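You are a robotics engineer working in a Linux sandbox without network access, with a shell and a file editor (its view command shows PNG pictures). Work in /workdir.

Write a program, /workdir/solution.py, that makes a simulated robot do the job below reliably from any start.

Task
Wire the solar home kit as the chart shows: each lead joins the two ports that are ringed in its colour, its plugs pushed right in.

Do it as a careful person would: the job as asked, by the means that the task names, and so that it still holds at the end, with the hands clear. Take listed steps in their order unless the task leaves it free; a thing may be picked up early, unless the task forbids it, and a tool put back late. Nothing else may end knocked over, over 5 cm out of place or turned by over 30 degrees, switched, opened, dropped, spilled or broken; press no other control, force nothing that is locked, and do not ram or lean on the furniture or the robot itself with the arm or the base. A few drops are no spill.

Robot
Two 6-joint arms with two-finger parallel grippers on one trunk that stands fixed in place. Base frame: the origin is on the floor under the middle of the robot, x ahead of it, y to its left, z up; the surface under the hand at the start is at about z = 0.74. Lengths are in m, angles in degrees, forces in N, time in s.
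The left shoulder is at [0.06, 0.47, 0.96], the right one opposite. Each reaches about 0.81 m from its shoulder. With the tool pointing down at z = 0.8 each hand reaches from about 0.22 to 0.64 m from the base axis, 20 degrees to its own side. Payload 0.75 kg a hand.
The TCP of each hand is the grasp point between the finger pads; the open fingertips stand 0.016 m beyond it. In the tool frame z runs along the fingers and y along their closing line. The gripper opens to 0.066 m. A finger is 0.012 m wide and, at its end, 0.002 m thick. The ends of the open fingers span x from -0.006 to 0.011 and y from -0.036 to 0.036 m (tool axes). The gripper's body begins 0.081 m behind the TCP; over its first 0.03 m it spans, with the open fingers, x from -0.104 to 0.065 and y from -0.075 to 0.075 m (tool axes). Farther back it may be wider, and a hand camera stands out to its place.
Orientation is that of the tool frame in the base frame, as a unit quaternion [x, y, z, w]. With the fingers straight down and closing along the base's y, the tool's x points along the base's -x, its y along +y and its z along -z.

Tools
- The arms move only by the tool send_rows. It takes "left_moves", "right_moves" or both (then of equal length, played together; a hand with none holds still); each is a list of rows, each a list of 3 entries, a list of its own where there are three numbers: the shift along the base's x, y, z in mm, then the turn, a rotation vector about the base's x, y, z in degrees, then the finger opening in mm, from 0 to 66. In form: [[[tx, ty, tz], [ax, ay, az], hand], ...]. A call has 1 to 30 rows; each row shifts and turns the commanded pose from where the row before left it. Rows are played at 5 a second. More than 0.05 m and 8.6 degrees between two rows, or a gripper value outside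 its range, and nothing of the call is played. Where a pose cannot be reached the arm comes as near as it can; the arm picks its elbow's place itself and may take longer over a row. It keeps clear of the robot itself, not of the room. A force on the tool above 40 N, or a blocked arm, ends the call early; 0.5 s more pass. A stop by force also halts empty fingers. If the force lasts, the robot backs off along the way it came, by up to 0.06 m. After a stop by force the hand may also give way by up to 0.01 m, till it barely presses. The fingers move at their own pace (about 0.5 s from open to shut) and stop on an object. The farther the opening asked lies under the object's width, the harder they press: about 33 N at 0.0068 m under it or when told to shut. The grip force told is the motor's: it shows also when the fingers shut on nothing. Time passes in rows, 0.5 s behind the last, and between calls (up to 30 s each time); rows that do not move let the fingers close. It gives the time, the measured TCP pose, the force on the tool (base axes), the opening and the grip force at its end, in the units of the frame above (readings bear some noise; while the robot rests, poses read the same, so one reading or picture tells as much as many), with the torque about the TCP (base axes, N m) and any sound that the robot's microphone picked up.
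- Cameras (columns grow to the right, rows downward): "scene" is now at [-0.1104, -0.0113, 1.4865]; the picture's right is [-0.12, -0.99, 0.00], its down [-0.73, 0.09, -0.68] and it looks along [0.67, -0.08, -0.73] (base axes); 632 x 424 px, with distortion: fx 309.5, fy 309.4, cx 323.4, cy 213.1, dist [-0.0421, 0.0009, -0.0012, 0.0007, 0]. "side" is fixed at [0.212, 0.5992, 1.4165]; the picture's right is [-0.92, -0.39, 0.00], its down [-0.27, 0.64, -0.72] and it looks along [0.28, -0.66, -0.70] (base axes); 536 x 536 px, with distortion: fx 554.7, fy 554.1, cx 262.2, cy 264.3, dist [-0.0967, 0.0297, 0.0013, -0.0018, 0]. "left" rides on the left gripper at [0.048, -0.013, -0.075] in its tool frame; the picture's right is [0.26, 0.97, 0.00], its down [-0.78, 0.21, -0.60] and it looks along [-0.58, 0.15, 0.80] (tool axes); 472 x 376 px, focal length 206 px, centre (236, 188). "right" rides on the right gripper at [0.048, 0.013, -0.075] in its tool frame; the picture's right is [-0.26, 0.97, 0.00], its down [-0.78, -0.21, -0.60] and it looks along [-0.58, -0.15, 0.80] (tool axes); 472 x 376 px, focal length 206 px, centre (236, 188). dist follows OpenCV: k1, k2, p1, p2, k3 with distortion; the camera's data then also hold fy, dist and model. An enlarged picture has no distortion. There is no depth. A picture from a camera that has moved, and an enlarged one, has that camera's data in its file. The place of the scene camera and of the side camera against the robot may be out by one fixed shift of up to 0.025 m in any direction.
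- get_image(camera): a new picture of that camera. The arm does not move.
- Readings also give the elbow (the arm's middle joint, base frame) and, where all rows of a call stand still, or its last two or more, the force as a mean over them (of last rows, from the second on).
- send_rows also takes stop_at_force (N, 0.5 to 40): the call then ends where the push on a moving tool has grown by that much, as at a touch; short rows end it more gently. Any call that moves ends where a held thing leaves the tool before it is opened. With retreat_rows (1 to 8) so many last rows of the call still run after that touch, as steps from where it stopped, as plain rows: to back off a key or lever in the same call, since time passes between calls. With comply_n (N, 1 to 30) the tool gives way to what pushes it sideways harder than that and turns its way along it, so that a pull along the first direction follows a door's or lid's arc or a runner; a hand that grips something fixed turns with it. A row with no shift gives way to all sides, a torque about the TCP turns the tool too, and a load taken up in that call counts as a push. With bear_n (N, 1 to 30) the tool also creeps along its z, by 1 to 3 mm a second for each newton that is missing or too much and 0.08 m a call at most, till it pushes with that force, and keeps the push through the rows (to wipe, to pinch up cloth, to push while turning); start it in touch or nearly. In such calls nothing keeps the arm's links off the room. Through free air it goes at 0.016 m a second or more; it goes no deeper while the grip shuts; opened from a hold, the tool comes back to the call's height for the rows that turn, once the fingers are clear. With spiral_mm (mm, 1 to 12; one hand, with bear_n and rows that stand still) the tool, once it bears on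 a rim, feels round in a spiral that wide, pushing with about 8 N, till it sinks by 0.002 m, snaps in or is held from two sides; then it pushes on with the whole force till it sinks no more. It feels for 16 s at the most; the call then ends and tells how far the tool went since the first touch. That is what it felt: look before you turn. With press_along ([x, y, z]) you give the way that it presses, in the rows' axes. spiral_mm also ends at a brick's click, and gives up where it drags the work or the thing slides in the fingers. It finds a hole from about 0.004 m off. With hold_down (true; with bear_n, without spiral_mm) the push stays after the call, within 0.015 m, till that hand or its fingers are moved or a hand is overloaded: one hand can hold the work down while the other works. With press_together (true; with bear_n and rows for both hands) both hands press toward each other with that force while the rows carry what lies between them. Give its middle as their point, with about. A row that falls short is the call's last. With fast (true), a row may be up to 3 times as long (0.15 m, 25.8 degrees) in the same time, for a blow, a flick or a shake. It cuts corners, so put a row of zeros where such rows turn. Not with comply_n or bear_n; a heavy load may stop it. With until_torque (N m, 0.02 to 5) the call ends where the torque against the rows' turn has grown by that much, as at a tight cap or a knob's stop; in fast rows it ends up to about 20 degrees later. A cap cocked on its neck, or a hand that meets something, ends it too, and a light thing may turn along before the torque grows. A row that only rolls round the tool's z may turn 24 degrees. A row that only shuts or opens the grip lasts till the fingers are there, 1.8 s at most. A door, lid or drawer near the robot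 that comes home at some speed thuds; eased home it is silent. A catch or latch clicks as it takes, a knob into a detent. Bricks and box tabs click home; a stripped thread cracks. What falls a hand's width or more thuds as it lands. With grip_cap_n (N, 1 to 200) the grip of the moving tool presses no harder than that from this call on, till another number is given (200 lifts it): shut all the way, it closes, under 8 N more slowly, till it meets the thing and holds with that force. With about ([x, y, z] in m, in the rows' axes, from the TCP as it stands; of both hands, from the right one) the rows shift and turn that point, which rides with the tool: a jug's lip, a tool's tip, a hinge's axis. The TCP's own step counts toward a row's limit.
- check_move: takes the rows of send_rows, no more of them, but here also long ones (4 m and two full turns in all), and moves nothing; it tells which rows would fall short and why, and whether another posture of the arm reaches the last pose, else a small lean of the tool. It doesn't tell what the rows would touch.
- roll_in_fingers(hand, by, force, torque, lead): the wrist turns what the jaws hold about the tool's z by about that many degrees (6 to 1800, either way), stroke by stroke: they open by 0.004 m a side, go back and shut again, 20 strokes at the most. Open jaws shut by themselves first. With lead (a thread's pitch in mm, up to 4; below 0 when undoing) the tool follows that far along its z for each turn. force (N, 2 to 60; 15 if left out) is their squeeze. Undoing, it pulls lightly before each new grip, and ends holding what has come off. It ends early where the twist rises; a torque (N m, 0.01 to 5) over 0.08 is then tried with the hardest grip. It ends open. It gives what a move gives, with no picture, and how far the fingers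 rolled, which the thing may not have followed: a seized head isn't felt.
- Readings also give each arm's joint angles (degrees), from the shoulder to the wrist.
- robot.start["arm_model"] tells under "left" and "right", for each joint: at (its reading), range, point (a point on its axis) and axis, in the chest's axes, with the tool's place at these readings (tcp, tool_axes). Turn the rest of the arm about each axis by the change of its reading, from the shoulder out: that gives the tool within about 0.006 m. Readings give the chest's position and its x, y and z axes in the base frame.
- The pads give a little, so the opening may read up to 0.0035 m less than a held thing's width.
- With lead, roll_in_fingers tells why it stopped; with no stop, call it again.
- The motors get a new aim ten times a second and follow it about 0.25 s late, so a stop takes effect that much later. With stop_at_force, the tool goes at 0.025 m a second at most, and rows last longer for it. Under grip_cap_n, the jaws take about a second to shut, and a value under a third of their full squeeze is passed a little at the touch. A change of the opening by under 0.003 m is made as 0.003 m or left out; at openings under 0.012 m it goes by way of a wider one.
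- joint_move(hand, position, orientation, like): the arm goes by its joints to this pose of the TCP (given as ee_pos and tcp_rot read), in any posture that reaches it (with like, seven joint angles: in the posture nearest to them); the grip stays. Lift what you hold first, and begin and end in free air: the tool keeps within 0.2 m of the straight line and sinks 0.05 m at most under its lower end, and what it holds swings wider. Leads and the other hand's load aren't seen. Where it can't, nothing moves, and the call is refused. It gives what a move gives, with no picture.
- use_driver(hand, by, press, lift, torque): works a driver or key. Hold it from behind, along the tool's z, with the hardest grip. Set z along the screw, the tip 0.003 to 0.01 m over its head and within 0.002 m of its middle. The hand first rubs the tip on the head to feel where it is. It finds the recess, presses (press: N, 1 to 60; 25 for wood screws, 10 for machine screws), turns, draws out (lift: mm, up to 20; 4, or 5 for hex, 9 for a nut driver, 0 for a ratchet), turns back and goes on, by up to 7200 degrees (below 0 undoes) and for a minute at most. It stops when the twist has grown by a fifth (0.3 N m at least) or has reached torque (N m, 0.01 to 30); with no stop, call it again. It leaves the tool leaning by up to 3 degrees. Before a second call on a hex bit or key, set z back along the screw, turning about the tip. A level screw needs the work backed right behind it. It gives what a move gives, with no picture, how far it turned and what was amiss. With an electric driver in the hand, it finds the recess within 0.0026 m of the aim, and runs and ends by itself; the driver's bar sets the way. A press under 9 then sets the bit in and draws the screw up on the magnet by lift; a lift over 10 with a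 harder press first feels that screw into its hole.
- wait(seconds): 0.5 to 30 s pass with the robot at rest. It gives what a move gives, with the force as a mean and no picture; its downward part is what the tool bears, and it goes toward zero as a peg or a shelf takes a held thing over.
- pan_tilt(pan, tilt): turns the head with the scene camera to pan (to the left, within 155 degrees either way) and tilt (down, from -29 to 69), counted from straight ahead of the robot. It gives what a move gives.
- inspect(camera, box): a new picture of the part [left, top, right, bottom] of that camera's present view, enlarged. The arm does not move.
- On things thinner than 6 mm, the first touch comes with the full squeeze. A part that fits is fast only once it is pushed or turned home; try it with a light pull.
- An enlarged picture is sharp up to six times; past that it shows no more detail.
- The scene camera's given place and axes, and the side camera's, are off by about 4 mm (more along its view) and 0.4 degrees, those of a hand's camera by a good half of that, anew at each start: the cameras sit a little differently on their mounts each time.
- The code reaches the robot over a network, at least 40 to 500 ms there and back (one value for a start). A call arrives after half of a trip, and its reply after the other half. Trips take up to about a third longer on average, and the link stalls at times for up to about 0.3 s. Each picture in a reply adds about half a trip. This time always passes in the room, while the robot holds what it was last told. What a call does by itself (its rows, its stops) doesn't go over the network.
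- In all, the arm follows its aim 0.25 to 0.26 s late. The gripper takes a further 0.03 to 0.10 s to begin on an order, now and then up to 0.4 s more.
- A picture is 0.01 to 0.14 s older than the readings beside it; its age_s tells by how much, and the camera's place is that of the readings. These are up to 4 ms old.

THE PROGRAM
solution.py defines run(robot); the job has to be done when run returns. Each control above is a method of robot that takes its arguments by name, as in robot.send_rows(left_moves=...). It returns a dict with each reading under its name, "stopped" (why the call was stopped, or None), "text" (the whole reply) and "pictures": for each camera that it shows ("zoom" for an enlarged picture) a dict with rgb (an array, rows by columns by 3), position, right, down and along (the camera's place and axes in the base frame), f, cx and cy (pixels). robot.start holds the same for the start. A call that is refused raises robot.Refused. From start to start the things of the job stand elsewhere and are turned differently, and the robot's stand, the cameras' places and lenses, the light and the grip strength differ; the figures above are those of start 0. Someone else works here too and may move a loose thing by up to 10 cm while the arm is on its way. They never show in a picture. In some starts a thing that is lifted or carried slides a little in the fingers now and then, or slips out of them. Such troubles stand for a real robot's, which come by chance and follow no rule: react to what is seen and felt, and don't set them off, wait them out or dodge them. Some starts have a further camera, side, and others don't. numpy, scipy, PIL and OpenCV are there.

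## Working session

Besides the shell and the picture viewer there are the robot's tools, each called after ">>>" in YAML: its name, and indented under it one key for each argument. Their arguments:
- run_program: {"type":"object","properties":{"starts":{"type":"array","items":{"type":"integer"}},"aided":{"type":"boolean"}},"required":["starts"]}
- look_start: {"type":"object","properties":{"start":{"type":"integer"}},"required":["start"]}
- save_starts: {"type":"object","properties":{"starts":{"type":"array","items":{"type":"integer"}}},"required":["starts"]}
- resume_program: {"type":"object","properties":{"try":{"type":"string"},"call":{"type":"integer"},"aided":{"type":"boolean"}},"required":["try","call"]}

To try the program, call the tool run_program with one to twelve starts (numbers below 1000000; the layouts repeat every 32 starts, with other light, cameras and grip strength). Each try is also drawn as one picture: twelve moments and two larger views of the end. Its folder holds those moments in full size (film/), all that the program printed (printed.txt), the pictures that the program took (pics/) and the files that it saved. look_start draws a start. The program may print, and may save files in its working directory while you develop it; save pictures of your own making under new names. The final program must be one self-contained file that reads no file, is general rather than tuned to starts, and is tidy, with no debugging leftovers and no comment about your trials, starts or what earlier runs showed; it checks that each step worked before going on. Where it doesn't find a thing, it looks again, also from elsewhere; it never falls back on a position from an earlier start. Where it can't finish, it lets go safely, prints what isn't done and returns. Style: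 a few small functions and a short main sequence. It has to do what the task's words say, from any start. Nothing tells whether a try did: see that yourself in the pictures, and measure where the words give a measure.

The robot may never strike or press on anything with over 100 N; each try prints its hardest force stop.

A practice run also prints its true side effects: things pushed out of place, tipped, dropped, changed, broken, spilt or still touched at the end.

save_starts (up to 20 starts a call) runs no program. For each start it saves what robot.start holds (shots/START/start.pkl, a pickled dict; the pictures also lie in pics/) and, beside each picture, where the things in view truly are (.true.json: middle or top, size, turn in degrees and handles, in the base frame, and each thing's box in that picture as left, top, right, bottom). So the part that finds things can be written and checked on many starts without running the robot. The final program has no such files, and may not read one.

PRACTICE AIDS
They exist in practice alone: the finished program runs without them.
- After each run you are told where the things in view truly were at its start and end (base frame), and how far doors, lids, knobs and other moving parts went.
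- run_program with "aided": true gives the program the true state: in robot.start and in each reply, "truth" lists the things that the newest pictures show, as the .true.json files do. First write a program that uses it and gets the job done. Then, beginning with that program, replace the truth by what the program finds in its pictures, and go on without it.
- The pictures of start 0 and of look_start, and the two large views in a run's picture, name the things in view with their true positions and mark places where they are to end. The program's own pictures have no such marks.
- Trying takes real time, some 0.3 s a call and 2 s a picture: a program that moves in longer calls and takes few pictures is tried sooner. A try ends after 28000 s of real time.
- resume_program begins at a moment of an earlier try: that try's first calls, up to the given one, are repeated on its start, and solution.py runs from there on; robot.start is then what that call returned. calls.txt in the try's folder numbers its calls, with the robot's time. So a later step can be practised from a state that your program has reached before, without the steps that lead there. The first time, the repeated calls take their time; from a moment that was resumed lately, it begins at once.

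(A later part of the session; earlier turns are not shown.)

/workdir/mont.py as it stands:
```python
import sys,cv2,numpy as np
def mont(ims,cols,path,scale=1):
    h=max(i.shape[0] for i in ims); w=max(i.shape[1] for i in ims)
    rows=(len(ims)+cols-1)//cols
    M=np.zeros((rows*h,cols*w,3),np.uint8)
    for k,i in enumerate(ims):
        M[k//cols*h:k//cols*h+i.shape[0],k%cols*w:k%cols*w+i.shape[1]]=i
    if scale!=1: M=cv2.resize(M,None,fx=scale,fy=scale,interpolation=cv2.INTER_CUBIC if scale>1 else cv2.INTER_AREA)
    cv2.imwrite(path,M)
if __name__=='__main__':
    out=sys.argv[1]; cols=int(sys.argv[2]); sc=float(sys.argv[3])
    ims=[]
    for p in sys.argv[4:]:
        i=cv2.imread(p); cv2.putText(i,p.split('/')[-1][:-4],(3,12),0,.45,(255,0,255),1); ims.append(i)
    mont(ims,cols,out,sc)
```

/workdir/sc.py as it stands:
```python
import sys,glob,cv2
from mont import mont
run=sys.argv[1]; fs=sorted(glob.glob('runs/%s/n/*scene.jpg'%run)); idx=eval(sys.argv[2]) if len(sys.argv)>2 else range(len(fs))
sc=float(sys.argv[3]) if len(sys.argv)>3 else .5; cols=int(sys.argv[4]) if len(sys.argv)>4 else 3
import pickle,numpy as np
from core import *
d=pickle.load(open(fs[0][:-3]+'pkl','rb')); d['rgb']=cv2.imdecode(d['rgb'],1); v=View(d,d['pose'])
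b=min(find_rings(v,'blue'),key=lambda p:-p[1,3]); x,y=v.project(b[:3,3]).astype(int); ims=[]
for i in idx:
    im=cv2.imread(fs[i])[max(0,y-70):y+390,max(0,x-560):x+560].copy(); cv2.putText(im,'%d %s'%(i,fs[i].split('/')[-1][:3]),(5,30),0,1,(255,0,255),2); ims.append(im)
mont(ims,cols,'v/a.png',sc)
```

>>> run_program:
  starts: [71,69,74,75,76,79,80,81,83,84]

```text
start 71: the program ran to its end; ended at 641 s after 539 calls; force stops 0; side effects: none; picture: runs/025_start71/film.png
truly, at the start (base frame, m): yellow test lead middle [0.404, 0.062, 0.743]; yellow plug middle [0.426, 0.231, 0.746], turned -6.0 degrees; yellow plug middle [0.382, -0.107, 0.746], turned 175.0 degrees; red test lead middle [0.296, 0.11, 0.743]; red plug middle [0.3, 0.28, 0.746], turned -1.0 degrees; red plug middle [0.296, -0.061, 0.746], turned 180.0 degrees; blue test lead middle [0.409, -0.031, 0.743]; blue plug middle [0.407, 0.14, 0.746], turned 0.0 degrees; blue plug middle [0.407, -0.202, 0.746], turned 180.0 degrees; green test lead middle [0.324, -0.052, 0.743]; green plug middle [0.34, 0.117, 0.746], turned -11.0 degrees; green plug middle [0.332, -0.222, 0.746], turned -174.0 degrees; white test lead middle [0.456, 0.04, 0.743]; white plug middle [0.461, 0.21, 0.746], turned -2.0 degrees; white plug middle [0.45, -0.131, 0.746], turned 178.0 degrees; wiring chart middle [0.697, 0.01, 0.904], turned -89.0 degrees
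truly, at the end (base frame, m): yellow test lead middle [0.387, 0.159, 0.754]; yellow plug middle [0.488, 0.084, 0.772], turned -90.0 degrees; yellow plug middle [0.43, 0.284, 0.772], turned -158.0 degrees; red test lead middle [0.394, 0.105, 0.758]; red plug middle [0.481, 0.171, 0.771], turned -82.0 degrees; red plug middle [0.488, 0.051, 0.772], turned -90.0 degrees; blue test lead middle [0.401, -0.039, 0.753]; blue plug middle [0.482, -0.116, 0.772], turned 174.0 degrees; blue plug middle [0.488, 0.018, 0.772], turned -90.0 degrees; green test lead middle [0.398, -0.088, 0.757]; green plug middle [0.465, -0.191, 0.773], turned -110.0 degrees; green plug middle [0.488, -0.015, 0.772], turned -90.0 degrees; white test lead middle [0.392, -0.138, 0.757]; white plug middle [0.488, -0.049, 0.772], turned -90.0 degrees; white plug middle [0.426, -0.257, 0.772], turned -128.0 degrees; lantern cell middle [0.302, -0.58, 0.756], turned -90.0 degrees
truly, parts that move: white flat box right front ear turns from 90 (shut) to 0 (open) degrees: -0 at the start, -0 to -0 on the way, -0 at the end

start 69: the program ran to its end; ended at 718 s after 617 calls; force stops 0; side effects: none; picture: runs/025_start69/film.png
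truly, at the start (base frame, m): yellow test lead middle [0.395, 0.053, 0.743]; yellow plug middle [0.406, 0.223, 0.746], turned -4.0 degrees; yellow plug middle [0.383, -0.117, 0.746], turned 176.0 degrees; red test lead middle [0.299, 0.014, 0.743]; red plug middle [0.288, 0.184, 0.746], turned 3.0 degrees; red plug middle [0.309, -0.157, 0.746], turned -177.0 degrees; blue test lead middle [0.421, -0.108, 0.743]; blue plug middle [0.466, 0.056, 0.746], turned -14.0 degrees; blue plug middle [0.373, -0.272, 0.746], turned 164.0 degrees; green test lead middle [0.358, -0.016, 0.743]; green plug middle [0.35, 0.154, 0.746], turned 3.0 degrees; green plug middle [0.366, -0.187, 0.746], turned -177.0 degrees; white test lead middle [0.438, 0.052, 0.743]; white plug middle [0.442, 0.222, 0.746], turned -1.0 degrees; white plug middle [0.437, -0.119, 0.746], turned -178.0 degrees; wiring chart middle [0.681, 0.0, 0.904], turned -90.0 degrees
truly, at the end (base frame, m): yellow test lead middle [0.419, 0.164, 0.758]; yellow plug middle [0.488, 0.084, 0.772], turned -91.0 degrees; yellow plug middle [0.43, 0.284, 0.772], turned -136.0 degrees; red test lead middle [0.395, 0.106, 0.756]; red plug middle [0.481, 0.171, 0.772], turned -82.0 degrees; red plug middle [0.488, 0.051, 0.772], turned -90.0 degrees; blue test lead middle [0.397, -0.045, 0.756]; blue plug middle [0.488, 0.017, 0.772], turned -89.0 degrees; blue plug middle [0.483, -0.116, 0.772], turned -96.0 degrees; green test lead middle [0.445, -0.127, 0.79]; green plug middle [0.488, -0.016, 0.772], turned -87.0 degrees; green plug middle [0.465, -0.191, 0.773], turned -110.0 degrees; white test lead middle [0.383, -0.129, 0.756]; white plug middle [0.487, -0.049, 0.772], turned -90.0 degrees; white plug middle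 [0.425, -0.257, 0.772], turned -128.0 degrees; lantern cell middle [0.301, -0.581, 0.756], turned -90.0 degrees
truly, parts that move: white flat box right front ear turns from 90 (shut) to 0 (open) degrees: -0 at the start, -0 to -0 on the way, -0 at the end
the left hand does not reach its goal
the left hand does not reach its goal

start 74: the program ran to its end; ended at 1445 s after 1126 calls; force stops 49, the hardest at 73 N; side effects: ln panel was pushed out of place; picture: runs/025_start74/film.png
truly, at the start (base frame, m): yellow test lead middle [0.368, 0.109, 0.743]; yellow plug middle [0.364, 0.28, 0.746], turned 1.0 degrees; yellow plug middle [0.371, -0.061, 0.746], turned -179.0 degrees; red test lead middle [0.3, 0.037, 0.743]; red plug middle [0.3, 0.207, 0.746], turned 0.0 degrees; red plug middle [0.3, -0.134, 0.746], turned -180.0 degrees; blue test lead middle [0.415, -0.052, 0.743]; blue plug middle [0.421, 0.118, 0.746], turned -2.0 degrees; blue plug middle [0.408, -0.223, 0.746], turned 178.0 degrees; green test lead middle [0.362, -0.126, 0.743]; green plug middle [0.348, 0.044, 0.746], turned 5.0 degrees; green plug middle [0.376, -0.296, 0.746], turned -175.0 degrees; white test lead middle [0.435, 0.053, 0.743]; white plug middle [0.427, 0.224, 0.746], turned 2.0 degrees; white plug middle [0.442, -0.117, 0.746], turned -178.0 degrees; wiring chart middle [0.693, -0.055, 0.904], turned -90.0 degrees
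truly, at the end (base frame, m): yellow test lead middle [0.359, 0.095, 0.744]; yellow plug middle [0.366, 0.265, 0.746], turned -3.0 degrees; yellow plug middle [0.376, -0.074, 0.746], turned -166.0 degrees; red test lead middle [0.29, 0.038, 0.746]; red plug middle [0.285, 0.209, 0.746], turned -165.0 degrees; red plug middle [0.287, -0.133, 0.746], turned -107.0 degrees; blue test lead middle [0.246, 0.231, 0.645]; blue plug middle [0.243, 0.236, 0.48], turned 126.0 degrees; blue plug middle [0.321, 0.205, 0.75], turned -160.0 degrees; green test lead middle [0.361, -0.122, 0.743]; green plug middle [0.343, 0.047, 0.746], turned 9.0 degrees; green plug middle [0.375, -0.293, 0.746], turned -176.0 degrees; white test lead middle [0.387, -0.11, 0.757]; white plug middle [0.459, 0.03, 0.746], turned -57.0 degrees; white plug middle [0.425, -0.257, 0.772], turned -128.0 degrees; white flat box inner wall middle [0.323, 0.888, 0.741], turned to -0.0 degrees (shut 90.0, open 0.0)
truly, parts that move: white flat box right side turns from 90 (shut) to 0 (open) degrees: 0 at the start, 0 to 0 on the way, 0 at the end; white flat box right back ear turns from 90 (shut) to 0 (open) degrees: 0 at the start, 0 to 0 on the way, 0 at the end; white flat box right front ear turns from 90 (shut) to 0 (open) degrees: -0 at the start, -0 to -0 on the way, -0 at the end; white flat box inner wall turns from 90 (shut) to 0 (open) degrees: -0 at the start, -0 to -0 on the way, -0 at the end
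e as it seemed to
stopped in row 26 (right hand): the force on the tool passed its limit at 47 N (the readings are from after the stop); the commanded pose is now the measured one
stopped in row 4 (right hand): the force on the tool passed its limit at 54 N (the readings are from after the stop); the commanded pose is now the measured one
stopped in row 3 (right hand): the force on the tool passed its limit at 40 N (the readings are from after the stop); the commanded pose is now the measured one
stopped in row 4 (right hand): the arm was blocked (hand on something outside); the commanded pose is now the measured one
stopped in row 3 (right hand): the arm was blocked (hand on something outside); the commanded pose is now the measured one
the white plug does not lie as it seemed to
something keeps the fingers off the yellow plug
the yellow plug does not lie as it seemed to
the yellow plug does not lie as it seemed to
the green plug does not lie as it seemed to
stopped in row 5 (right hand): the force on the tool passed its limit at 49 N (the readings are from after the stop); the commanded pose is now the measured one
the green plug does not lie as it seemed to
the green plug does not lie as it seemed to
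the green plug does not lie as it seemed to
the green plug does not lie as it seemed to
the green plug does not lie as it seemed to
the red plug does not lie as it seemed to
the red plug does not lie as it seemed to
the red plug does not lie as it seemed to
the red plug does not lie as it seemed to
the red plug does not lie as it seemed to
the red plug does not lie as it seemed to
stopped in row 3 (left hand): the force on the tool passed its limit at 50 N (the readings are from after the stop); the commanded pose is now the measured one
the blue plug does not lie as it seemed to
the blue plug does not lie as it seemed to
the blue plug does not lie as it seemed to
something keeps the fingers off the blue plug
the yellow plug does not lie as it seemed to
the yellow plug does not lie as it seemed to
Not done: the left yellow port has no plug right in.
Not done: the right yellow port has no plug right in.
Not done: the left red port has no plug right in.
Not done: the right red port has no plug right in.
Not done: the left blue port has no plug right in.
Not done: the right blue port has no plug right in.
Not done: the left green port has no plug right in.
Not done: the right green port has no plug right in.
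Not done: the left white port has no plug right in.

start 75: the program ran to its end; ended at 930 s after 724 calls; force stops 1, the hardest at 40 N; side effects: none; picture: runs/025_start75/film.png
truly, at the start (base frame, m): yellow test lead middle [0.362, 0.214, 0.743]; yellow plug middle [0.343, 0.383, 0.746], turned 7.0 degrees; yellow plug middle [0.376, 0.043, 0.746], turned -174.0 degrees; red test lead middle [0.298, 0.195, 0.743]; red plug middle [0.287, 0.366, 0.746], turned 3.0 degrees; red plug middle [0.308, 0.025, 0.746], turned -177.0 degrees; blue test lead middle [0.408, 0.059, 0.743]; blue plug middle [0.414, 0.23, 0.746], turned -2.0 degrees; blue plug middle [0.4, -0.111, 0.746], turned 178.0 degrees; green test lead middle [0.348, 0.119, 0.743]; green plug middle [0.347, 0.29, 0.746], turned -2.0 degrees; green plug middle [0.348, -0.052, 0.746], turned -180.0 degrees; white test lead middle [0.434, 0.168, 0.743]; white plug middle [0.424, 0.339, 0.746], turned 3.0 degrees; white plug middle [0.442, -0.002, 0.746], turned -177.0 degrees; wiring chart middle [0.692, 0.161, 0.904], turned -89.0 degrees
truly, at the end (base frame, m): yellow test lead middle [0.387, 0.262, 0.755]; yellow plug middle [0.488, 0.184, 0.772], turned -91.0 degrees; yellow plug middle [0.43, 0.385, 0.772], turned 133.0 degrees; red test lead middle [0.394, 0.206, 0.756]; red plug middle [0.481, 0.271, 0.772], turned -82.0 degrees; red plug middle [0.487, 0.151, 0.771], turned -91.0 degrees; blue test lead middle [0.397, 0.055, 0.756]; blue plug middle [0.488, 0.118, 0.772], turned -90.0 degrees; blue plug middle [0.482, -0.016, 0.772], turned -94.0 degrees; green test lead middle [0.397, 0.005, 0.756]; green plug middle [0.466, -0.09, 0.772], turned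 -110.0 degrees; green plug middle [0.488, 0.085, 0.772], turned -91.0 degrees; white test lead middle [0.435, -0.042, 0.768]; white plug middle [0.487, 0.052, 0.772], turned -90.0 degrees; white plug middle [0.425, -0.156, 0.772], turned 53.0 degrees; dimmer board middle [0.315, -0.556, 0.777], turned -90.0 degrees
stopped in row 3 (right hand): the force on the tool passed its limit at 40 N (the readings are from after the stop); the commanded pose is now the measured one

start 76: the program ran to its end; ended at 894 s after 558 calls; force stops 0; side effects: none; picture: runs/025_start76/film.png
truly, at the start (base frame, m): yellow test lead middle [0.382, 0.073, 0.743]; yellow plug middle [0.366, 0.242, 0.746], turned 7.0 degrees; yellow plug middle [0.389, -0.097, 0.746], turned 178.0 degrees; red test lead middle [0.293, -0.03, 0.743]; red plug middle [0.302, 0.14, 0.746], turned -3.0 degrees; red plug middle [0.282, -0.201, 0.746], turned 177.0 degrees; blue test lead middle [0.411, 0.004, 0.743]; blue plug middle [0.416, 0.176, 0.746], turned -4.0 degrees; blue plug middle [0.4, -0.166, 0.746], turned 172.0 degrees; green test lead middle [0.365, -0.086, 0.743]; green plug middle [0.363, 0.085, 0.746], turned 0.0 degrees; green plug middle [0.365, -0.257, 0.746], turned -180.0 degrees; white test lead middle [0.464, 0.058, 0.743]; white plug middle [0.465, 0.228, 0.746], turned 0.0 degrees; white plug middle [0.463, -0.113, 0.746], turned 180.0 degrees; wiring chart middle [0.666, 0.013, 0.904], turned -90.0 degrees
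truly, at the end (base frame, m): yellow test lead middle [0.386, 0.161, 0.755]; yellow plug middle [0.488, 0.084, 0.772], turned -90.0 degrees; yellow plug middle [0.43, 0.285, 0.772], turned -55.0 degrees; red test lead middle [0.395, 0.106, 0.757]; red plug middle [0.481, 0.171, 0.772], turned -82.0 degrees; red plug middle [0.488, 0.051, 0.772], turned -90.0 degrees; blue test lead middle [0.401, -0.046, 0.754]; blue plug middle [0.483, -0.116, 0.772], turned -95.0 degrees; blue plug middle [0.488, 0.018, 0.772], turned -90.0 degrees; green test lead middle [0.438, -0.117, 0.767]; green plug middle [0.466, -0.19, 0.772], turned -151.0 degrees; green plug middle [0.487, -0.016, 0.773], turned -88.0 degrees; white test lead middle [0.384, -0.13, 0.753]; white plug middle [0.487, -0.049, 0.772], turned -90.0 degrees; white plug middle [0.425, -0.256, 0.771], turned -128.0 degrees; lantern cell middle [0.302, -0.58, 0.756], turned -90.0 degrees
truly, parts that move: white flat box right front ear turns from 90 (shut) to 0 (open) degrees: -0 at the start, -0 to -0 on the way, -0 at the end

start 79: the program ran to its end; ended at 842 s after 664 calls; force stops 0; side effects: none; picture: runs/025_start79/film.png
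truly, at the start (base frame, m): yellow test lead middle [0.394, 0.139, 0.743]; yellow plug middle [0.399, 0.309, 0.746], turned -6.0 degrees; yellow plug middle [0.415, -0.03, 0.746], turned -167.0 degrees; red test lead middle [0.298, 0.078, 0.743]; red plug middle [0.302, 0.249, 0.746], turned -2.0 degrees; red plug middle [0.292, -0.093, 0.746], turned 178.0 degrees; blue test lead middle [0.423, 0.048, 0.743]; blue plug middle [0.419, 0.218, 0.746], turned 1.0 degrees; blue plug middle [0.427, -0.123, 0.746], turned -179.0 degrees; green test lead middle [0.365, 0.025, 0.743]; green plug middle [0.347, 0.195, 0.746], turned 6.0 degrees; green plug middle [0.383, -0.144, 0.746], turned -174.0 degrees; white test lead middle [0.458, 0.102, 0.743]; white plug middle [0.454, 0.273, 0.746], turned 1.0 degrees; white plug middle [0.461, -0.068, 0.746], turned -179.0 degrees
truly, at the end (base frame, m): yellow test lead middle [0.387, 0.21, 0.755]; yellow plug middle [0.488, 0.133, 0.772], turned -90.0 degrees; yellow plug middle [0.43, 0.334, 0.772], turned 156.0 degrees; red test lead middle [0.395, 0.156, 0.757]; red plug middle [0.481, 0.221, 0.772], turned -83.0 degrees; red plug middle [0.488, 0.101, 0.772], turned -90.0 degrees; blue test lead middle [0.401, 0.002, 0.756]; blue plug middle [0.482, -0.066, 0.773], turned -95.0 degrees; blue plug middle [0.488, 0.067, 0.772], turned -90.0 degrees; green test lead middle [0.397, -0.036, 0.757]; green plug middle [0.466, -0.141, 0.772], turned -110.0 degrees; green plug middle [0.488, 0.035, 0.772], turned -90.0 degrees; white test lead middle [0.432, -0.118, 0.784]; white plug middle [0.426, -0.206, 0.772], turned -130.0 degrees; white plug middle [0.487, 0.001, 0.772], turned -90.0 degrees; lantern cell middle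 [0.301, -0.531, 0.756], turned -90.0 degrees
truly, parts that move: white flat box right front ear turns from 90 (shut) to 0 (open) degrees: -0 at the start, -0 to -0 on the way, -0 at the end
there is no room to turn the white plug flat

start 80: the program ran to its end; ended at 1259 s after 930 calls; force stops 0; side effects: none; picture: runs/025_start80/film.png
truly, at the start (base frame, m): yellow test lead middle [0.436, 0.111, 0.744]; yellow plug middle [0.41, 0.271, 0.746], turned -13.0 degrees; yellow plug middle [0.47, -0.042, 0.746], turned 165.0 degrees; red test lead middle [0.304, 0.042, 0.743]; red plug middle [0.292, 0.212, 0.746], turned 5.0 degrees; red plug middle [0.313, -0.128, 0.746], turned -176.0 degrees; blue test lead middle [0.386, 0.077, 0.743]; blue plug middle [0.363, 0.246, 0.746], turned 7.0 degrees; blue plug middle [0.407, -0.093, 0.746], turned -173.0 degrees; green test lead middle [0.331, -0.047, 0.743]; green plug middle [0.291, 0.119, 0.746], turned 13.0 degrees; green plug middle [0.37, -0.214, 0.746], turned -167.0 degrees; white test lead middle [0.449, 0.033, 0.743]; white plug middle [0.447, 0.203, 0.746], turned 2.0 degrees; white plug middle [0.447, -0.138, 0.746], turned -180.0 degrees; wiring chart middle [0.668, 0.062, 0.904], turned -89.0 degrees
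truly, at the end (base frame, m): yellow test lead middle [0.385, 0.158, 0.76]; yellow plug middle [0.43, 0.284, 0.772], turned 115.0 degrees; yellow plug middle [0.488, 0.084, 0.772], turned -41.0 degrees; red test lead middle [0.395, 0.106, 0.756]; red plug middle [0.481, 0.171, 0.772], turned -83.0 degrees; red plug middle [0.488, 0.051, 0.772], turned -90.0 degrees; blue test lead middle [0.4, -0.053, 0.754]; blue plug middle [0.483, -0.116, 0.772], turned -96.0 degrees; blue plug middle [0.488, 0.018, 0.772], turned -90.0 degrees; green test lead middle [0.403, -0.079, 0.758]; green plug middle [0.465, -0.189, 0.772], turned -113.0 degrees; green plug middle [0.488, -0.015, 0.772], turned -90.0 degrees; white test lead middle [0.385, -0.127, 0.767]; white plug middle [0.425, -0.257, 0.772], turned 52.0 degrees; white plug middle [0.429, -0.049, 0.752], turned -86.0 degrees; lantern cell middle [0.301, -0.581, 0.756], turned -90.0 degrees
truly, parts that move: white flat box right front ear turns from 90 (shut) to 0 (open) degrees: -0 at the start, -0 to -0 on the way, -0 at the end
the white plug does not go in
the white plug does not go in
the white plug does not lie as it seemed to
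the white plug does not lie as it seemed to
the white plug does not lie as it seemed to
the white plug does not lie as it seemed to
the white plug does not lie as it seemed to
Not done: the left white port has no plug right in.

start 81: the program ran to its end; ended at 1114 s after 695 calls; force stops 0; side effects: none; picture: runs/025_start81/film.png
truly, at the start (base frame, m): yellow test lead middle [0.393, 0.067, 0.743]; yellow plug middle [0.402, 0.238, 0.746], turned -3.0 degrees; yellow plug middle [0.382, -0.103, 0.746], turned 177.0 degrees; red test lead middle [0.313, 0.082, 0.743]; red plug middle [0.296, 0.252, 0.746], turned 5.0 degrees; red plug middle [0.328, -0.088, 0.746], turned -175.0 degrees; blue test lead middle [0.415, -0.044, 0.743]; blue plug middle [0.429, 0.126, 0.746], turned -5.0 degrees; blue plug middle [0.4, -0.214, 0.746], turned 175.0 degrees; green test lead middle [0.374, -0.108, 0.743]; green plug middle [0.364, 0.063, 0.746], turned 3.0 degrees; green plug middle [0.383, -0.278, 0.746], turned -177.0 degrees; white test lead middle [0.454, 0.032, 0.743]; white plug middle [0.448, 0.202, 0.746], turned 2.0 degrees; white plug middle [0.459, -0.139, 0.746], turned -178.0 degrees; wiring chart middle [0.678, 0.011, 0.904], turned -85.0 degrees
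truly, at the end (base frame, m): yellow test lead middle [0.387, 0.16, 0.755]; yellow plug middle [0.488, 0.084, 0.772], turned -90.0 degrees; yellow plug middle [0.43, 0.284, 0.772], turned -55.0 degrees; red test lead middle [0.395, 0.106, 0.757]; red plug middle [0.481, 0.171, 0.772], turned -83.0 degrees; red plug middle [0.488, 0.051, 0.772], turned -90.0 degrees; blue test lead middle [0.443, -0.081, 0.767]; blue plug middle [0.488, 0.017, 0.772], turned -90.0 degrees; blue plug middle [0.483, -0.116, 0.772], turned 84.0 degrees; green test lead middle [0.393, -0.091, 0.759]; green plug middle [0.488, -0.016, 0.771], turned -90.0 degrees; green plug middle [0.465, -0.191, 0.773], turned -110.0 degrees; white test lead middle [0.384, -0.128, 0.755]; white plug middle [0.487, -0.049, 0.771], turned -90.0 degrees; white plug middle [0.426, -0.257, 0.772], turned -128.0 degrees; lantern cell middle [0.301, -0.581, 0.756], turned -90.0 degrees
truly, parts that move: white flat box right front ear turns from 90 (shut) to 0 (open) degrees: -0 at the start, -0 to -0 on the way, -0 at the end
the blue plug does not lie as it seemed to
the fingers have not closed on the blue plug alone
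the blue plug does not go in

start 83: the program ran to its end; ended at 734 s after 543 calls; force stops 2, the hardest at 40 N; side effects: none; picture: runs/025_start83/film.png
truly, at the start (base frame, m): yellow test lead middle [0.321, -0.008, 0.743]; yellow plug middle [0.308, 0.162, 0.746], turned 7.0 degrees; yellow plug middle [0.334, -0.179, 0.746], turned -168.0 degrees; red test lead middle [0.258, 0.015, 0.743]; red plug middle [0.274, 0.185, 0.746], turned -6.0 degrees; red plug middle [0.241, -0.155, 0.746], turned 174.0 degrees; blue test lead middle [0.357, -0.144, 0.744]; blue plug middle [0.361, 0.026, 0.746], turned 2.0 degrees; blue plug middle [0.343, -0.314, 0.746], turned 177.0 degrees; green test lead middle [0.349, -0.146, 0.743]; green plug middle [0.297, 0.016, 0.746], turned 20.0 degrees; green plug middle [0.383, -0.313, 0.746], turned -172.0 degrees; white test lead middle [0.39, -0.049, 0.743]; white plug middle [0.385, 0.121, 0.746], turned 1.0 degrees; white plug middle [0.392, -0.22, 0.746], turned -179.0 degrees; wiring chart middle [0.633, -0.09, 0.904], turned -87.0 degrees
truly, at the end (base frame, m): yellow test lead middle [0.336, 0.062, 0.755]; yellow plug middle [0.438, -0.016, 0.772], turned -90.0 degrees; yellow plug middle [0.38, 0.184, 0.772], turned -55.0 degrees; red test lead middle [0.345, 0.005, 0.757]; red plug middle [0.431, 0.071, 0.772], turned -82.0 degrees; red plug middle [0.438, -0.049, 0.772], turned -90.0 degrees; blue test lead middle [0.347, -0.144, 0.756]; blue plug middle [0.438, -0.082, 0.772], turned -90.0 degrees; blue plug middle [0.432, -0.216, 0.773], turned -95.0 degrees; green test lead middle [0.347, -0.185, 0.758]; green plug middle [0.414, -0.29, 0.772], turned -110.0 degrees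; green plug middle [0.438, -0.115, 0.772], turned -90.0 degrees; white test lead middle [0.338, -0.225, 0.757]; white plug middle [0.437, -0.148, 0.772], turned -91.0 degrees; white plug middle [0.376, -0.357, 0.772], turned -128.0 degrees; lantern cell middle [0.252, -0.68, 0.756], turned -90.0 degrees
truly, parts that move: white flat box right front ear turns from 90 (shut) to 0 (open) degrees: -0 at the start, -0 to -0 on the way, -0 at the end
stopped in row 2 (right hand): the force on the tool passed its limit at 40 N (the readings are from after the stop); the commanded pose is now the measured one
stopped in row 3 (right hand): the force on the tool passed its limit at 40 N (the readings are from after the stop); the commanded pose is now the measured one

start 84: the program ran to its end; ended at 1647 s after 1120 calls; force stops 16, the hardest at 83 N; side effects: none; picture: runs/025_start84/film.png
truly, at the start (base frame, m): yellow test lead middle [0.444, -0.036, 0.743]; yellow plug middle [0.446, 0.135, 0.746], turned -1.0 degrees; yellow plug middle [0.441, -0.207, 0.746], turned 179.0 degrees; red test lead middle [0.342, -0.098, 0.743]; red plug middle [0.339, 0.073, 0.746], turned 1.0 degrees; red plug middle [0.343, -0.269, 0.746], turned -179.0 degrees; blue test lead middle [0.481, -0.136, 0.743]; blue plug middle [0.48, 0.035, 0.746], turned 0.0 degrees; blue plug middle [0.481, -0.306, 0.746], turned -180.0 degrees; green test lead middle [0.399, -0.079, 0.743]; green plug middle [0.403, 0.092, 0.746], turned -2.0 degrees; green plug middle [0.394, -0.249, 0.746], turned 178.0 degrees; white test lead middle [0.503, -0.047, 0.743]; white plug middle [0.508, 0.123, 0.746], turned -2.0 degrees; white plug middle [0.497, -0.218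, 0.746], turned 178.0 degrees; wiring chart middle [0.726, -0.06, 0.904], turned -93.0 degrees
truly, at the end (base frame, m): yellow test lead middle [0.408, 0.018, 0.743]; yellow plug middle [0.485, -0.024, 0.746], turned -56.0 degrees; yellow plug middle [0.413, 0.172, 0.746], turned 5.0 degrees; red test lead middle [0.407, -0.021, 0.755]; red plug middle [0.388, 0.072, 0.749], turned -71.0 degrees; red plug middle [0.538, -0.05, 0.772], turned -90.0 degrees; blue test lead middle [0.471, -0.141, 0.763]; blue plug middle [0.533, -0.216, 0.771], turned -96.0 degrees; blue plug middle [0.538, -0.082, 0.772], turned -91.0 degrees; green test lead middle [0.503, -0.225, 0.769]; green plug middle [0.516, -0.291, 0.772], turned -110.0 degrees; green plug middle [0.538, -0.116, 0.772], turned -89.0 degrees; white test lead middle [0.453, -0.039, 0.747]; white plug middle [0.51, -0.129, 0.747], turned 49.0 degrees; white plug middle [0.496, -0.079, 0.749], turned 8.0 degrees; lantern cell middle [0.351, -0.681, 0.756], turned -90.0 degrees
truly, parts that move: white flat box right front ear turns from 90 (shut) to 0 (open) degrees: -0 at the start, -0 to -0 on the way, -0 at the end; white flat box left front ear turns from 90 (shut) to 0 (open) degrees: -0 at the start, -0 to -0 on the way, -0 at the end
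 limit at 51 N (the readings are from after the stop); the commanded pose is now the measured one
stopped in row 4 (right hand): the force on the tool passed its limit at 83 N (the readings are from after the stop); the commanded pose is now the measured one
the green plug does not go in
stopped in row 3 (left hand): the force on the tool passed its limit at 46 N (the readings are from after the stop); the commanded pose is now the measured one
stopped in row 3 (left hand): the force on the tool passed its limit at 59 N (the readings are from after the stop); the commanded pose is now the measured one
stopped in row 3 (left hand): the force on the tool passed its limit at 54 N (the readings are from after the stop); the commanded pose is now the measured one
stopped in row 3 (left hand): the force on the tool passed its limit at 51 N (the readings are from after the stop); the commanded pose is now the measured one
stopped in row 3 (left hand): the force on the tool passed its limit at 47 N (the readings are from after the stop); the commanded pose is now the measured one
stopped in row 2 (left hand): the force on the tool passed its limit at 50 N (the readings are from after the stop); the commanded pose is now the measured one
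stopped in row 8 (left hand): the force on the tool passed its limit at 57 N (the readings are from after the stop); the commanded pose is now the measured one
the yellow plug does not lie as it seemed to
the yellow plug does not lie as it seemed to
the red plug does not lie as it seemed to
the red plug does not lie as it seemed to
the red plug does not lie as it seemed to
the red plug does not lie as it seemed to
the red plug does not lie as it seemed to
the red plug does not lie as it seemed to
the red plug does not lie as it seemed to
the red plug does not lie as it seemed to
the red plug does not lie as it seemed to
the red plug does not lie as it seemed to
the yellow plug does not lie as it seemed to
the yellow plug does not lie as it seemed to
the yellow plug does not lie as it seemed to
the yellow plug does not lie as it seemed to
the yellow plug does not lie as it seemed to
stopped in row 2 (left hand): the arm was blocked; the commanded pose is now the measured one
Not done: the left yellow port has no plug right in.
Not done: the right yellow port has no plug right in.
Not done: the left red port has no plug right in.
Not done: the left white port has no plug right in.
Not done: the right white port has no plug right in.
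```

```bash
cd /workdir
python3 summ.py runs/025_start74 | sed 's/; the commanded pose[^A-Z]*/ /g; s/(the readings[^A-Z]*//g; s/stopped in row//g; s/the force on the tool passed its limit//g' | cut -c1-220 | head -14; head -30 runs/025_start74/dev.txt | cut -c1-150; python3 summ.py runs/025_start84 | sed 's/; the commanded pose[^A-Z]*/ /g; s/(the readings[^A-Z]*//g; s/stopped in row//g; s/the force on the tool passed its limit//g' | cut -c1-240 | head -24
```

```text
== runs/025_start74
errors [  0.7   0.5  -0.3  -2.    1.3  -1.5   4.  -10.9  -0.8] 1.1615134170229746
errors [ 0.   0.1 -0.1 -1.  -0.2  1.2 -3.7 -8.3 -0.4] 1.133500482151095
white right 20 16 port -283 0  c3.7 | plug [1.0, 1.0, 1.0] dn 1 op 0.0167 | piv -2.1 held 0.63 port 0 gaps 0  | push [] NB not flat 0.016
white right 10 0 port -283 0  c20.2 | plug [1.0, 0.99, 0.99] dn 1 op 0.015 | piv 1.2 held 0.78 port 0.6 gaps 7 0.6,0.3 | push ['15:10.2!']
white right 30 0 port -66 0  c4.6 | plug [1.0, 1.0, 1.0] dn 2 op 0.0153 | piv 2.3 held 0.74 port 0.42 gaps 5 0.1,-0.5 | push ['21:9.!']
white right 30 0 port -66 0  c1.2 | plug [] dn 0 op  | piv 0 held 0 port 0 gaps 0  | push [] STOP  24 (right hand):  at 46 N (the r TROUBLE carry  24 (right hand):  at 46 STOP  3 (right hand):  at 52 N (the re STOP  3 (r
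blue left 20 -8 port 0 -8 H c13.0 | plug [1.0, 1.0, 1.0] dn 1 op  | piv 0 held 0 port 0 gaps 0  | push [] TROUBLE carry something keeps the fingers off the blue plug
blue left 30 -16 port 0 0 H c16.7 | plug [1.0, 1.0, 0.96] dn 0 op  | piv 0 held 0 port 0 gaps 0  | push [] STOP  4 (left hand):  at 47 N (the rea TROUBLE carry  4 (left hand):  at 47 N STOP  3 (left hand):  at 47 N (the 
blue left 20 -8 port 0 -8 H c19.0 | plug [1.0, 1.0, 1.0] dn 1 op  | piv 0 held 0 port 0 gaps 0  | push [] TROUBLE carry something keeps the fingers off the blue plug
blue left 10 0 port 0 -8 H c21.1 | plug [0.98, 1.0, 1.0] dn 2 op 0.0122 | piv 1.7 held 0.82 port 0.0 gaps 8 220.3,150.4 | push [] TROUBLE carry the blue plug does not line up with its port NB nearest [ 0.   0.  -0.  -0.9
yellow left 20 0 port 66 0 H c6.2 | plug [1.0, 0.0] dn 0 op  | piv 0 held 0 port 0 gaps 0  | push [] TROUBLE carry the yellow plug does not lie as it seemed to
yellow left 30 0 port 66 0 H c8.4 | plug [1.0, 1.0, 1.0] dn 1 op  | piv 0 held 0 port 0 gaps 0  | push [] TROUBLE carry something keeps the fingers off the yellow plug
yellow left 30 0 port 66 0 H c19.7 | plug [0.0] dn 0 op  | piv 0 held 0 port 0 gaps 0  | push [] TROUBLE carry the yellow plug does not lie as it seemed to
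box [503.2   5.9 770.7]
001_fingers seen=0.71 at=[-0.2  2.6  0.8 -0.  -0.   0.1]
002_box seen=0.95 at=[-5.7  9.9 -3.1 -2.8  1.6  2. ]
003_fingers seen=0.93 at=[-0.2  0.2  0.6 -0.  -0.   0. ]
004_box seen=1.00 at=[-0.5 -0.1  0.9 -0.2  0.  -0.1]
005_fingers seen=0.93 at=[ 0.  -0.  -0.1 -0.  -0.   0.1]
006_box seen=1.00 at=[ 0.8  0.6  0.3 -0.2 -0.1  0.1]
007_fingers seen=0.78 at=[-0.8  0.9  2.3 -0.2 -0.   0.4]
008_box seen=1.00 at=[ 0.5 -0.7 -1.2 -0.1 -0.1  0.1]
009_fingers seen=0.87 at=[ 0.1 -0.  -0.1 -0.  -0.   0.1]
010_box seen=1.00 at=[-1.9 -1.3  0.1  0.   0.3 -0. ]
errors [  0.7   0.5  -0.3  -2.    1.3  -1.5   4.  -10.9  -0.8] 1.1615134170229746
011_fingers seen=0.75 at=[-1.8  0.5 -1.2 -0.  -0.  -0. ]
012_box seen=0.94 at=[ 1.3  6.9 -2.4 -0.6  0.7  0.5]
013_fingers seen=0.81 at=[-0.1 -0.1  0.3  0.  -0.  -0. ]
014_box seen=1.00 at=[-1.1  0.5  0.9  0.1  0.1 -0.2]
015_fingers seen=0.95 at=[ 0.  0. -0.  0. -0. -0.]
016_box seen=1.00 at=[-0.1 -0.9 -0.6 -0.1 -0.1 -0. ]
017_fingers seen=0.78 at=[-1.3 -1.2  3.3  0.2 -0.  -0.4]
018_box seen=1.00 at=[-1.4  2.2 -1.4  0.1  0.3  0.2]
019_fingers seen=0.86 at=[ 0.  0. -0.  0. -0. -0.]
020_box seen=1.00 at=[-0.7  0.2 -0.  -0.3  0.1  0.1]
errors [ 0.   0.1 -0.1 -1.  -0.2  1.2 -3.7 -8.3 -0.4] 1.133500482151095
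in
loose y:371,-72,-88,c5.1 y:365,268,90,c0.8 r:301,196,89,c0.9 r:300,-144,-89,c0.7 b:408,-234,-92,c0.7 b:421,107,87,c5.8 g:375,-307,-85,c0.6 g:348,33,94
021_scene
JOB white right 20 16 port -283 0  c3.7
022_plug rev=0.85 seen=1.00 at=[ 3.3 -1.7 -1.4 -1.1  0.2  0.5] z=744.62
023_plug rev=0.85 seen=1.00 at=[ 0.9 -0.   0.2  0.2  0.2  0. ] z=744.80
024_plug rev=0.87 seen=1.00 at=[-0.4 -0.3  0.1  0.3  0.6  0.2] z=744.91
== runs/025_start84
errors [-0.7 -0.1  0.4  2.  -1.1  0.1 -2.9 10.5 -0.7] 1.5824556395222442
errors [-0.4  0.3 -0.1 -0.3  0.5  0.2 -1.7 10.1 -1. ] 0.9686646586573033
white right 20 8 port -282 0  c12.0 | plug [1.0, 1.0, 1.0] dn 2 op 0.0152 | piv -0.1 held 0.84 port 0.47 gaps 8 -0.7,-0.5 | push ['18:10.3!']
white right 20 0 port -66 0  c4.6 | plug [1.0, 0.99, 0.98] dn 2 op 0.0152 | piv 0.3 held 0.77 port 0.54 gaps 5 -0.7,-0.2 | push ['18:10.1!']
blue right 20 16 port 0 0 H c9.3 | plug [1.0, 1.0, 1.0] dn 2 op 0.0124 | piv -0.5 held 0.56 port 0.39 gaps 7 0.4,-0.1 | push ['12:10.9!']
blue right 20 0 port -135 0  c1.8 | plug [1.0, 1.0, 1.0] dn 1 op 0.012 | piv 1.5 held 0.71 port 0.45 gaps 7 -0.6,-0.3 | push ['15:9.9!']
yellow left 20 -8 port 66 -24 H c12.9 | plug [0.99, 1.0, 1.0] dn 1 op 0.0124 | piv -1.0 held 0.78 port 0.0 gaps 21 0.9,-2.1 | push ['21:3.2', '0:-0.1', '0:-0.3'] NB nearest [ 0.1 -0.1 -0.   1.7  2.2 -0.8] NB nearest [ 0.1 -0.1 -0.   1.9  2.
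yellow left 20 0 port 66 -24 H c11.3 | plug [] dn 0 op  | piv 0 held 0 port 0 gaps 0  | push [] STOP  20 (left hand):  at 40 N (the re TROUBLE carry  20 (left hand):  at 40  STOP  3 (left hand):  at 45 N (the rea STOP  3 (left hand):  at 46
white right 20 0 port -282 0  c1.4 | plug [0.7, 0.71, 0.62] dn 1 op 0.015 | piv 0.5 held 0.62 port 0.53 gaps 5 -0.1,-0.6 | push ['18:10.7!']
green right 20 0 port -33 0 H c14.0 | plug [0.8, 0.81, 0.75] dn 1 op 0.012 | piv -1.2 held 0.56 port 0.36 gaps 5 0.8,-0.1 | push ['15:9.4!']
blue right 20 0 port 0 0  c10.9 | plug [0.66, 0.73, 0.77] dn 2 op 0.0132 | piv 0 held 0 port 0 gaps 0  | push [] STOP  4 (right hand):  at 83 N (the re TROUBLE carry  4 (right hand):  at 83 
blue right 20 0 port 0 0  c6.1 | plug [0.83, 0.78, 0.76] dn 2 op 0.0134 | piv -2.7 held 0.65 port 0.15 gaps 14 0.9,1.4 | push ['24:11.4', '24:8.7!'] STOP  2 (right hand):  at 40 N (the re STOP  2 (right hand): the arm was blocked 
blue right 30 0 port 0 0  c11.1 | plug [0.65, 0.66, 0.75] dn 2 op 0.0132 | piv -0.9 held 0.48 port 0.4 gaps 8 -1.7,-1.3 | push ['15:10.4!']
green right 20 24 port -213 0  c5.1 | plug [1.0, 1.0, 1.0] dn 3 op 0.0128 | piv -5.5 held 0.65 port 0.23 gaps 19 0.7,1.9 | push ['30:17.1', '27:6.', '12:0.2'] STOP  2 (right hand): the arm was blocked STOP  2 (right hand): the arm was block
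green right 20 -8 port -213 0  c2.1 | plug [1.0, 1.0, 1.0] dn 2 op 0.0122 | piv 0.5 held 0.75 port 0.45 gaps 5 0.2,-0.5 | push ['18:9.9!']
yellow left 30 -8 port 66 -24 H c13.3 | plug [] dn 0 op  | piv 0 held 0 port 0 gaps 0  | push [] STOP  3 (left hand):  at 46 N (the rea TROUBLE carry  3 (left hand):  at 46 N STOP  3 (left hand):  at 58 N (the rea STOP  3 (left hand):  at 5
yellow left 20 0 port 66 -24 H c17.2 | plug [] dn 0 op  | piv 0 held 0 port 0 gaps 0  | push [] STOP  3 (left hand):  at 47 N (the rea TROUBLE carry  3 (left hand):  at 47 N STOP  3 (left hand):  at 48 N (the rea NB nearest [-0.   0.  -0.  
yellow left 30 -8 port 66 -24 H c19.3 | plug [0.0] dn 0 op  | piv 0 held 0 port 0 gaps 0  | push [] TROUBLE carry the yellow plug does not lie as it seemed to
yellow left 30 8 port 66 -24 H c12.6 | plug [0.8] dn 0 op  | piv 0 held 0 port 0 gaps 0  | push [] TROUBLE carry the yellow plug does not lie as it seemed to
red left 20 0 port 155 -8  c5.6 | plug [0.0] dn 0 op  | piv 0 held 0 port 0 gaps 0  | push [] TROUBLE carry the red plug does not lie as it seemed to
red left 20 0 port 155 -8  c9.9 | plug [0.0] dn 0 op  | piv 0 held 0 port 0 gaps 0  | push [] TROUBLE carry the red plug does not lie as it seemed to
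red right 30 0 port 32 0 H c11.7 | plug [0.99, 1.0, 1.0] dn 2 op 0.012 | piv 0.1 held 0.75 port 0.4 gaps 6 0.3,0.5 | push ['12:9.4!']
red right 20 0 spot  c8.3 | plug [1.0, 1.0, 1.0] dn 1 op 0.011 | piv 1.3 held 0.82 port 0 gaps 0  | push []
```

```bash
cd /workdir && awk '/^JOB white right 30 0 port -66 0  c4.6/,/^JOB blue left 30 -16/' runs/025_start74/dev.txt | grep -v "nudge\|_held\|_port \|gap" | cut -c1-200; head -3 runs/025_start74/calls.txt | cut -c1-300; grep -n "passed its limit" runs/025_start74/calls.txt | head -3 | cut -c1-200; ls runs/025_start74/film; python3 sc.py 025_start74 "range(0,9)" 0.55 3
```

```text
JOB white right 30 0 port -66 0  c4.6
047_plug rev=0.86 seen=1.00 at=[ 0.5 -0.4 -0.5  1.  -0.1 -0.1] z=745.54
048_plug rev=0.86 seen=1.00 at=[-0.6 -0.5 -1.1 -0.4  0.1 -0.1] z=744.43
049_plug rev=0.86 seen=1.00 at=[ 0.5  0.6 -0.2  0.2 -0.  -0. ] z=744.29
  down [-2.5 -1.5 -3.1  0.4 -0.3  0. ] [-5.9, -9.7, 6.5]
  down [-2.7 -2.1 -1.7  0.7 -1.1  0.3] [0.1, -3.7, 11.1]
  shut 0.0153 21.1
  push 0 [ 0.   1.4 -0.4  0.2  1.  -0. ] [-6.7, -7.8, 3.9] False
  push 3 [ 2.3  0.2  0.1  0.1 -0.5 -0.2] [-3.4, 3.0, 1.2] False
  push 6 [ 2.2  1.   0.4 -0.3 -0.4  0.5] [-11.1, -5.5, 3.9] False
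  push 9 [ 2.8  0.9  0.6 -0.2 -0.4  0.5] [-12.3, -3.3, 1.9] False
  push 12 [ 3.2 -0.  -0.2 -0.2 -0.2  0.2] [-14.1, -3.3, 0.6] False
  push 15 [3.6 0.8 0.2 0.1 0.  0.3] [-17.1, -3.4, -0.1] False
  push 18 [ 5.1  0.3  0.2 -0.1 -0.   0.2] [-19.8, -4.4, 0.3] False
  push 21 [ 9.   0.1  0.7  0.5 -0.2  0.1] [-18.9, 1.2, -2.8] True
in w-1:0.4
loose y:366,253,88,c0.9 y:375,-85,-73,c9.0 r:301,196,89,c0.9 r:300,-144,-89,c0.7 b:422,107,87,c0.7 b:408,-234,-91,c6.6 g:375,-303,-84,c0.6 g:343,35,98,c6.5 w:477,-51,-8,c0.0
062_scene
JOB white right 30 0 port -66 0  c1.2
STOP stopped in row 24 (right hand): the force on the tool passed its limit at 46 N (the readings are from after the stop); the commanded pose is now the measured one
TROUBLE carry stopped in row 24 (right hand): the force on the tool passed its limit at 46 N (the readings are from after the stop); the commanded pose is now the measured one
STOP stopped in row 3 (right hand): the force on the tool passed its limit at 52 N (the readings are from after the stop); the commanded pose is now the measured one
STOP stopped in row 3 (right hand): the force on the tool passed its limit at 46 N (the readings are from after the stop); the commanded pose is now the measured one
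TROUBLE let_go stopped in row 3 (right hand): the force on the tool passed its limit at 46 N (the readings are from after the stop); the commanded pose is now the measured one
STOP stopped in row 3 (right hand): the force on the tool passed its limit at 58 N (the readings are from after the stop); the commanded pose is now the measured one
TROUBLE leave stopped in row 3 (right hand): the force on the tool passed its limit at 58 N (the readings are from after the stop); the commanded pose is now the measured one
STOP stopped in row 3 (right hand): the force on the tool passed its limit at 60 N (the readings are from after the stop); the commanded pose is now the measured one
TROUBLE park stopped in row 3 (right hand): the force on the tool passed its limit at 60 N (the readings are from after the stop); the commanded pose is now the measured one
in w-1:0.4
loose y:366,253,88,c0.9 y:375,-85,-73,c11.7 r:301,196,89,c1.7 r:300,-144,-89,c0.8 b:422,107,87,c0.7 b:408,-234,-91,c7.2 g:375,-303,-84,c0.6 g:343,35,98,c6.6
063_scene
  way [-160.3  283.9] -61
JOB blue left 20 -8 port 0 -8 H c13.0
064_plug rev=0.82 seen=1.00 at=[-2.3  1.1  5.4  0.  12.2  0.3] z=751.41
065_plug rev=0.84 seen=1.00 at=[ 0.  -0.2 -0.3  0.  -0.3  0.3] z=751.16
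066_plug rev=0.82 seen=1.00 at=[  7.9   0.4  -6.6   0.  -11.5  -0.2] z=743.05
  down [  9.   -1.  -18.5   1.5   1.7  -0.1] [-4.9, -0.3, 20.2]
TROUBLE carry something keeps the fingers off the blue plug
in w-1:0.4
loose y:366,253,88,c1.0 y:375,-85,-73,c11.6 r:300,-144,-89,c0.9 r:301,196,89,c1.7 b:408,-234,-91,c7.2 b:422,107,87,c0.7 g:375,-303,-84,c0.7 g:343,35,98,c6.5
067_scene
  way [-160.3  283.9] -61
JOB blue left 30 -16 port 0 0 H c16.7
1 3.9 s send_rows
2 8.0 s send_rows
3 9.3 s pan_tilt
00_0s.png
01_107s.png
02_337s.png
03_532s.png
04_731s.png
05_904s.png
06_1007s.png
07_1099s.png
08_1219s.png
09_1294s.png
10_1403s.png
11_1445s.png
```

View /workdir/v/a.png

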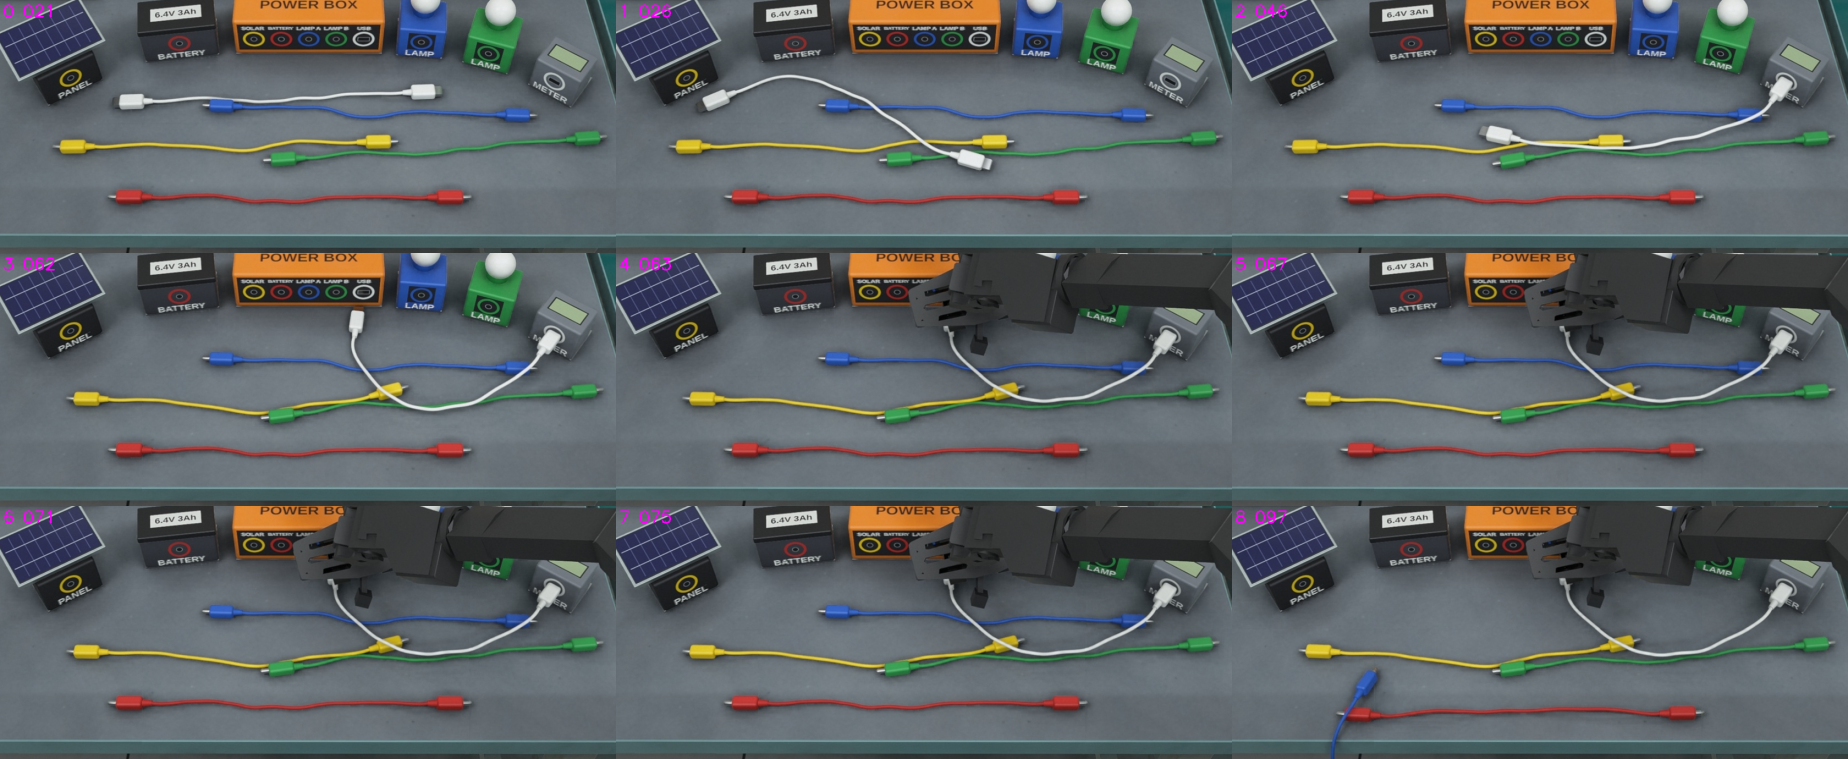

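```bash
cd /workdir && python3 - <<'P'
L=[l.split() for l in open('runs/025_start74/calls.txt')]
g=[i for i,l in enumerate(L) if l[-1]=='get_image' or 'get_image' in l]
print([(L[i][0],L[i][1]) for i in g[:8]])
for l in L[g[4]-12:g[5]+1]: print(' '.join(l),end=' | ')
P
python3 mont.py v/a.png 2 1 runs/025_start74/film/0[23]_*.png; ls runs/025_start74/pics | head
```

```text
[('4', '9.5'), ('43', '64.2'), ('69', '107.2'), ('116', '164.9'), ('162', '221.8'), ('175', '239.6'), ('196', '272.1'), ('218', '304.8')]
150 203.1 s send_rows | 151 204.2 s send_rows | 152 205.4 s send_rows | 153 206.5 s send_rows | 154 207.6 s send_rows | 155 208.7 s send_rows | 156 210.5 s send_rows | 157 211.8 s send_rows | 158 213.5 s send_rows | 159 214.8 s send_rows | 160 216.5 s send_rows | 161 221.7 s send_rows | 162 221.8 s get_image | 163 222.2 s inspect | 164 222.4 s inspect | 165 222.8 s inspect | 166 223.1 s inspect | 167 223.3 s inspect | 168 223.7 s inspect | 169 232.9 s send_rows | 170 234.2 s send_rows | 171 235.5 s send_rows | 172 236.8 s send_rows | 173 238.1 s send_rows | 174 239.4 s send_rows | 175 239.6 s get_image | 000_left.json
000_left.png
000_right.json
000_right.png
000_scene.json
000_scene.png
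000_side.json
000_side.png
005_scene.json
005_scene.png
```

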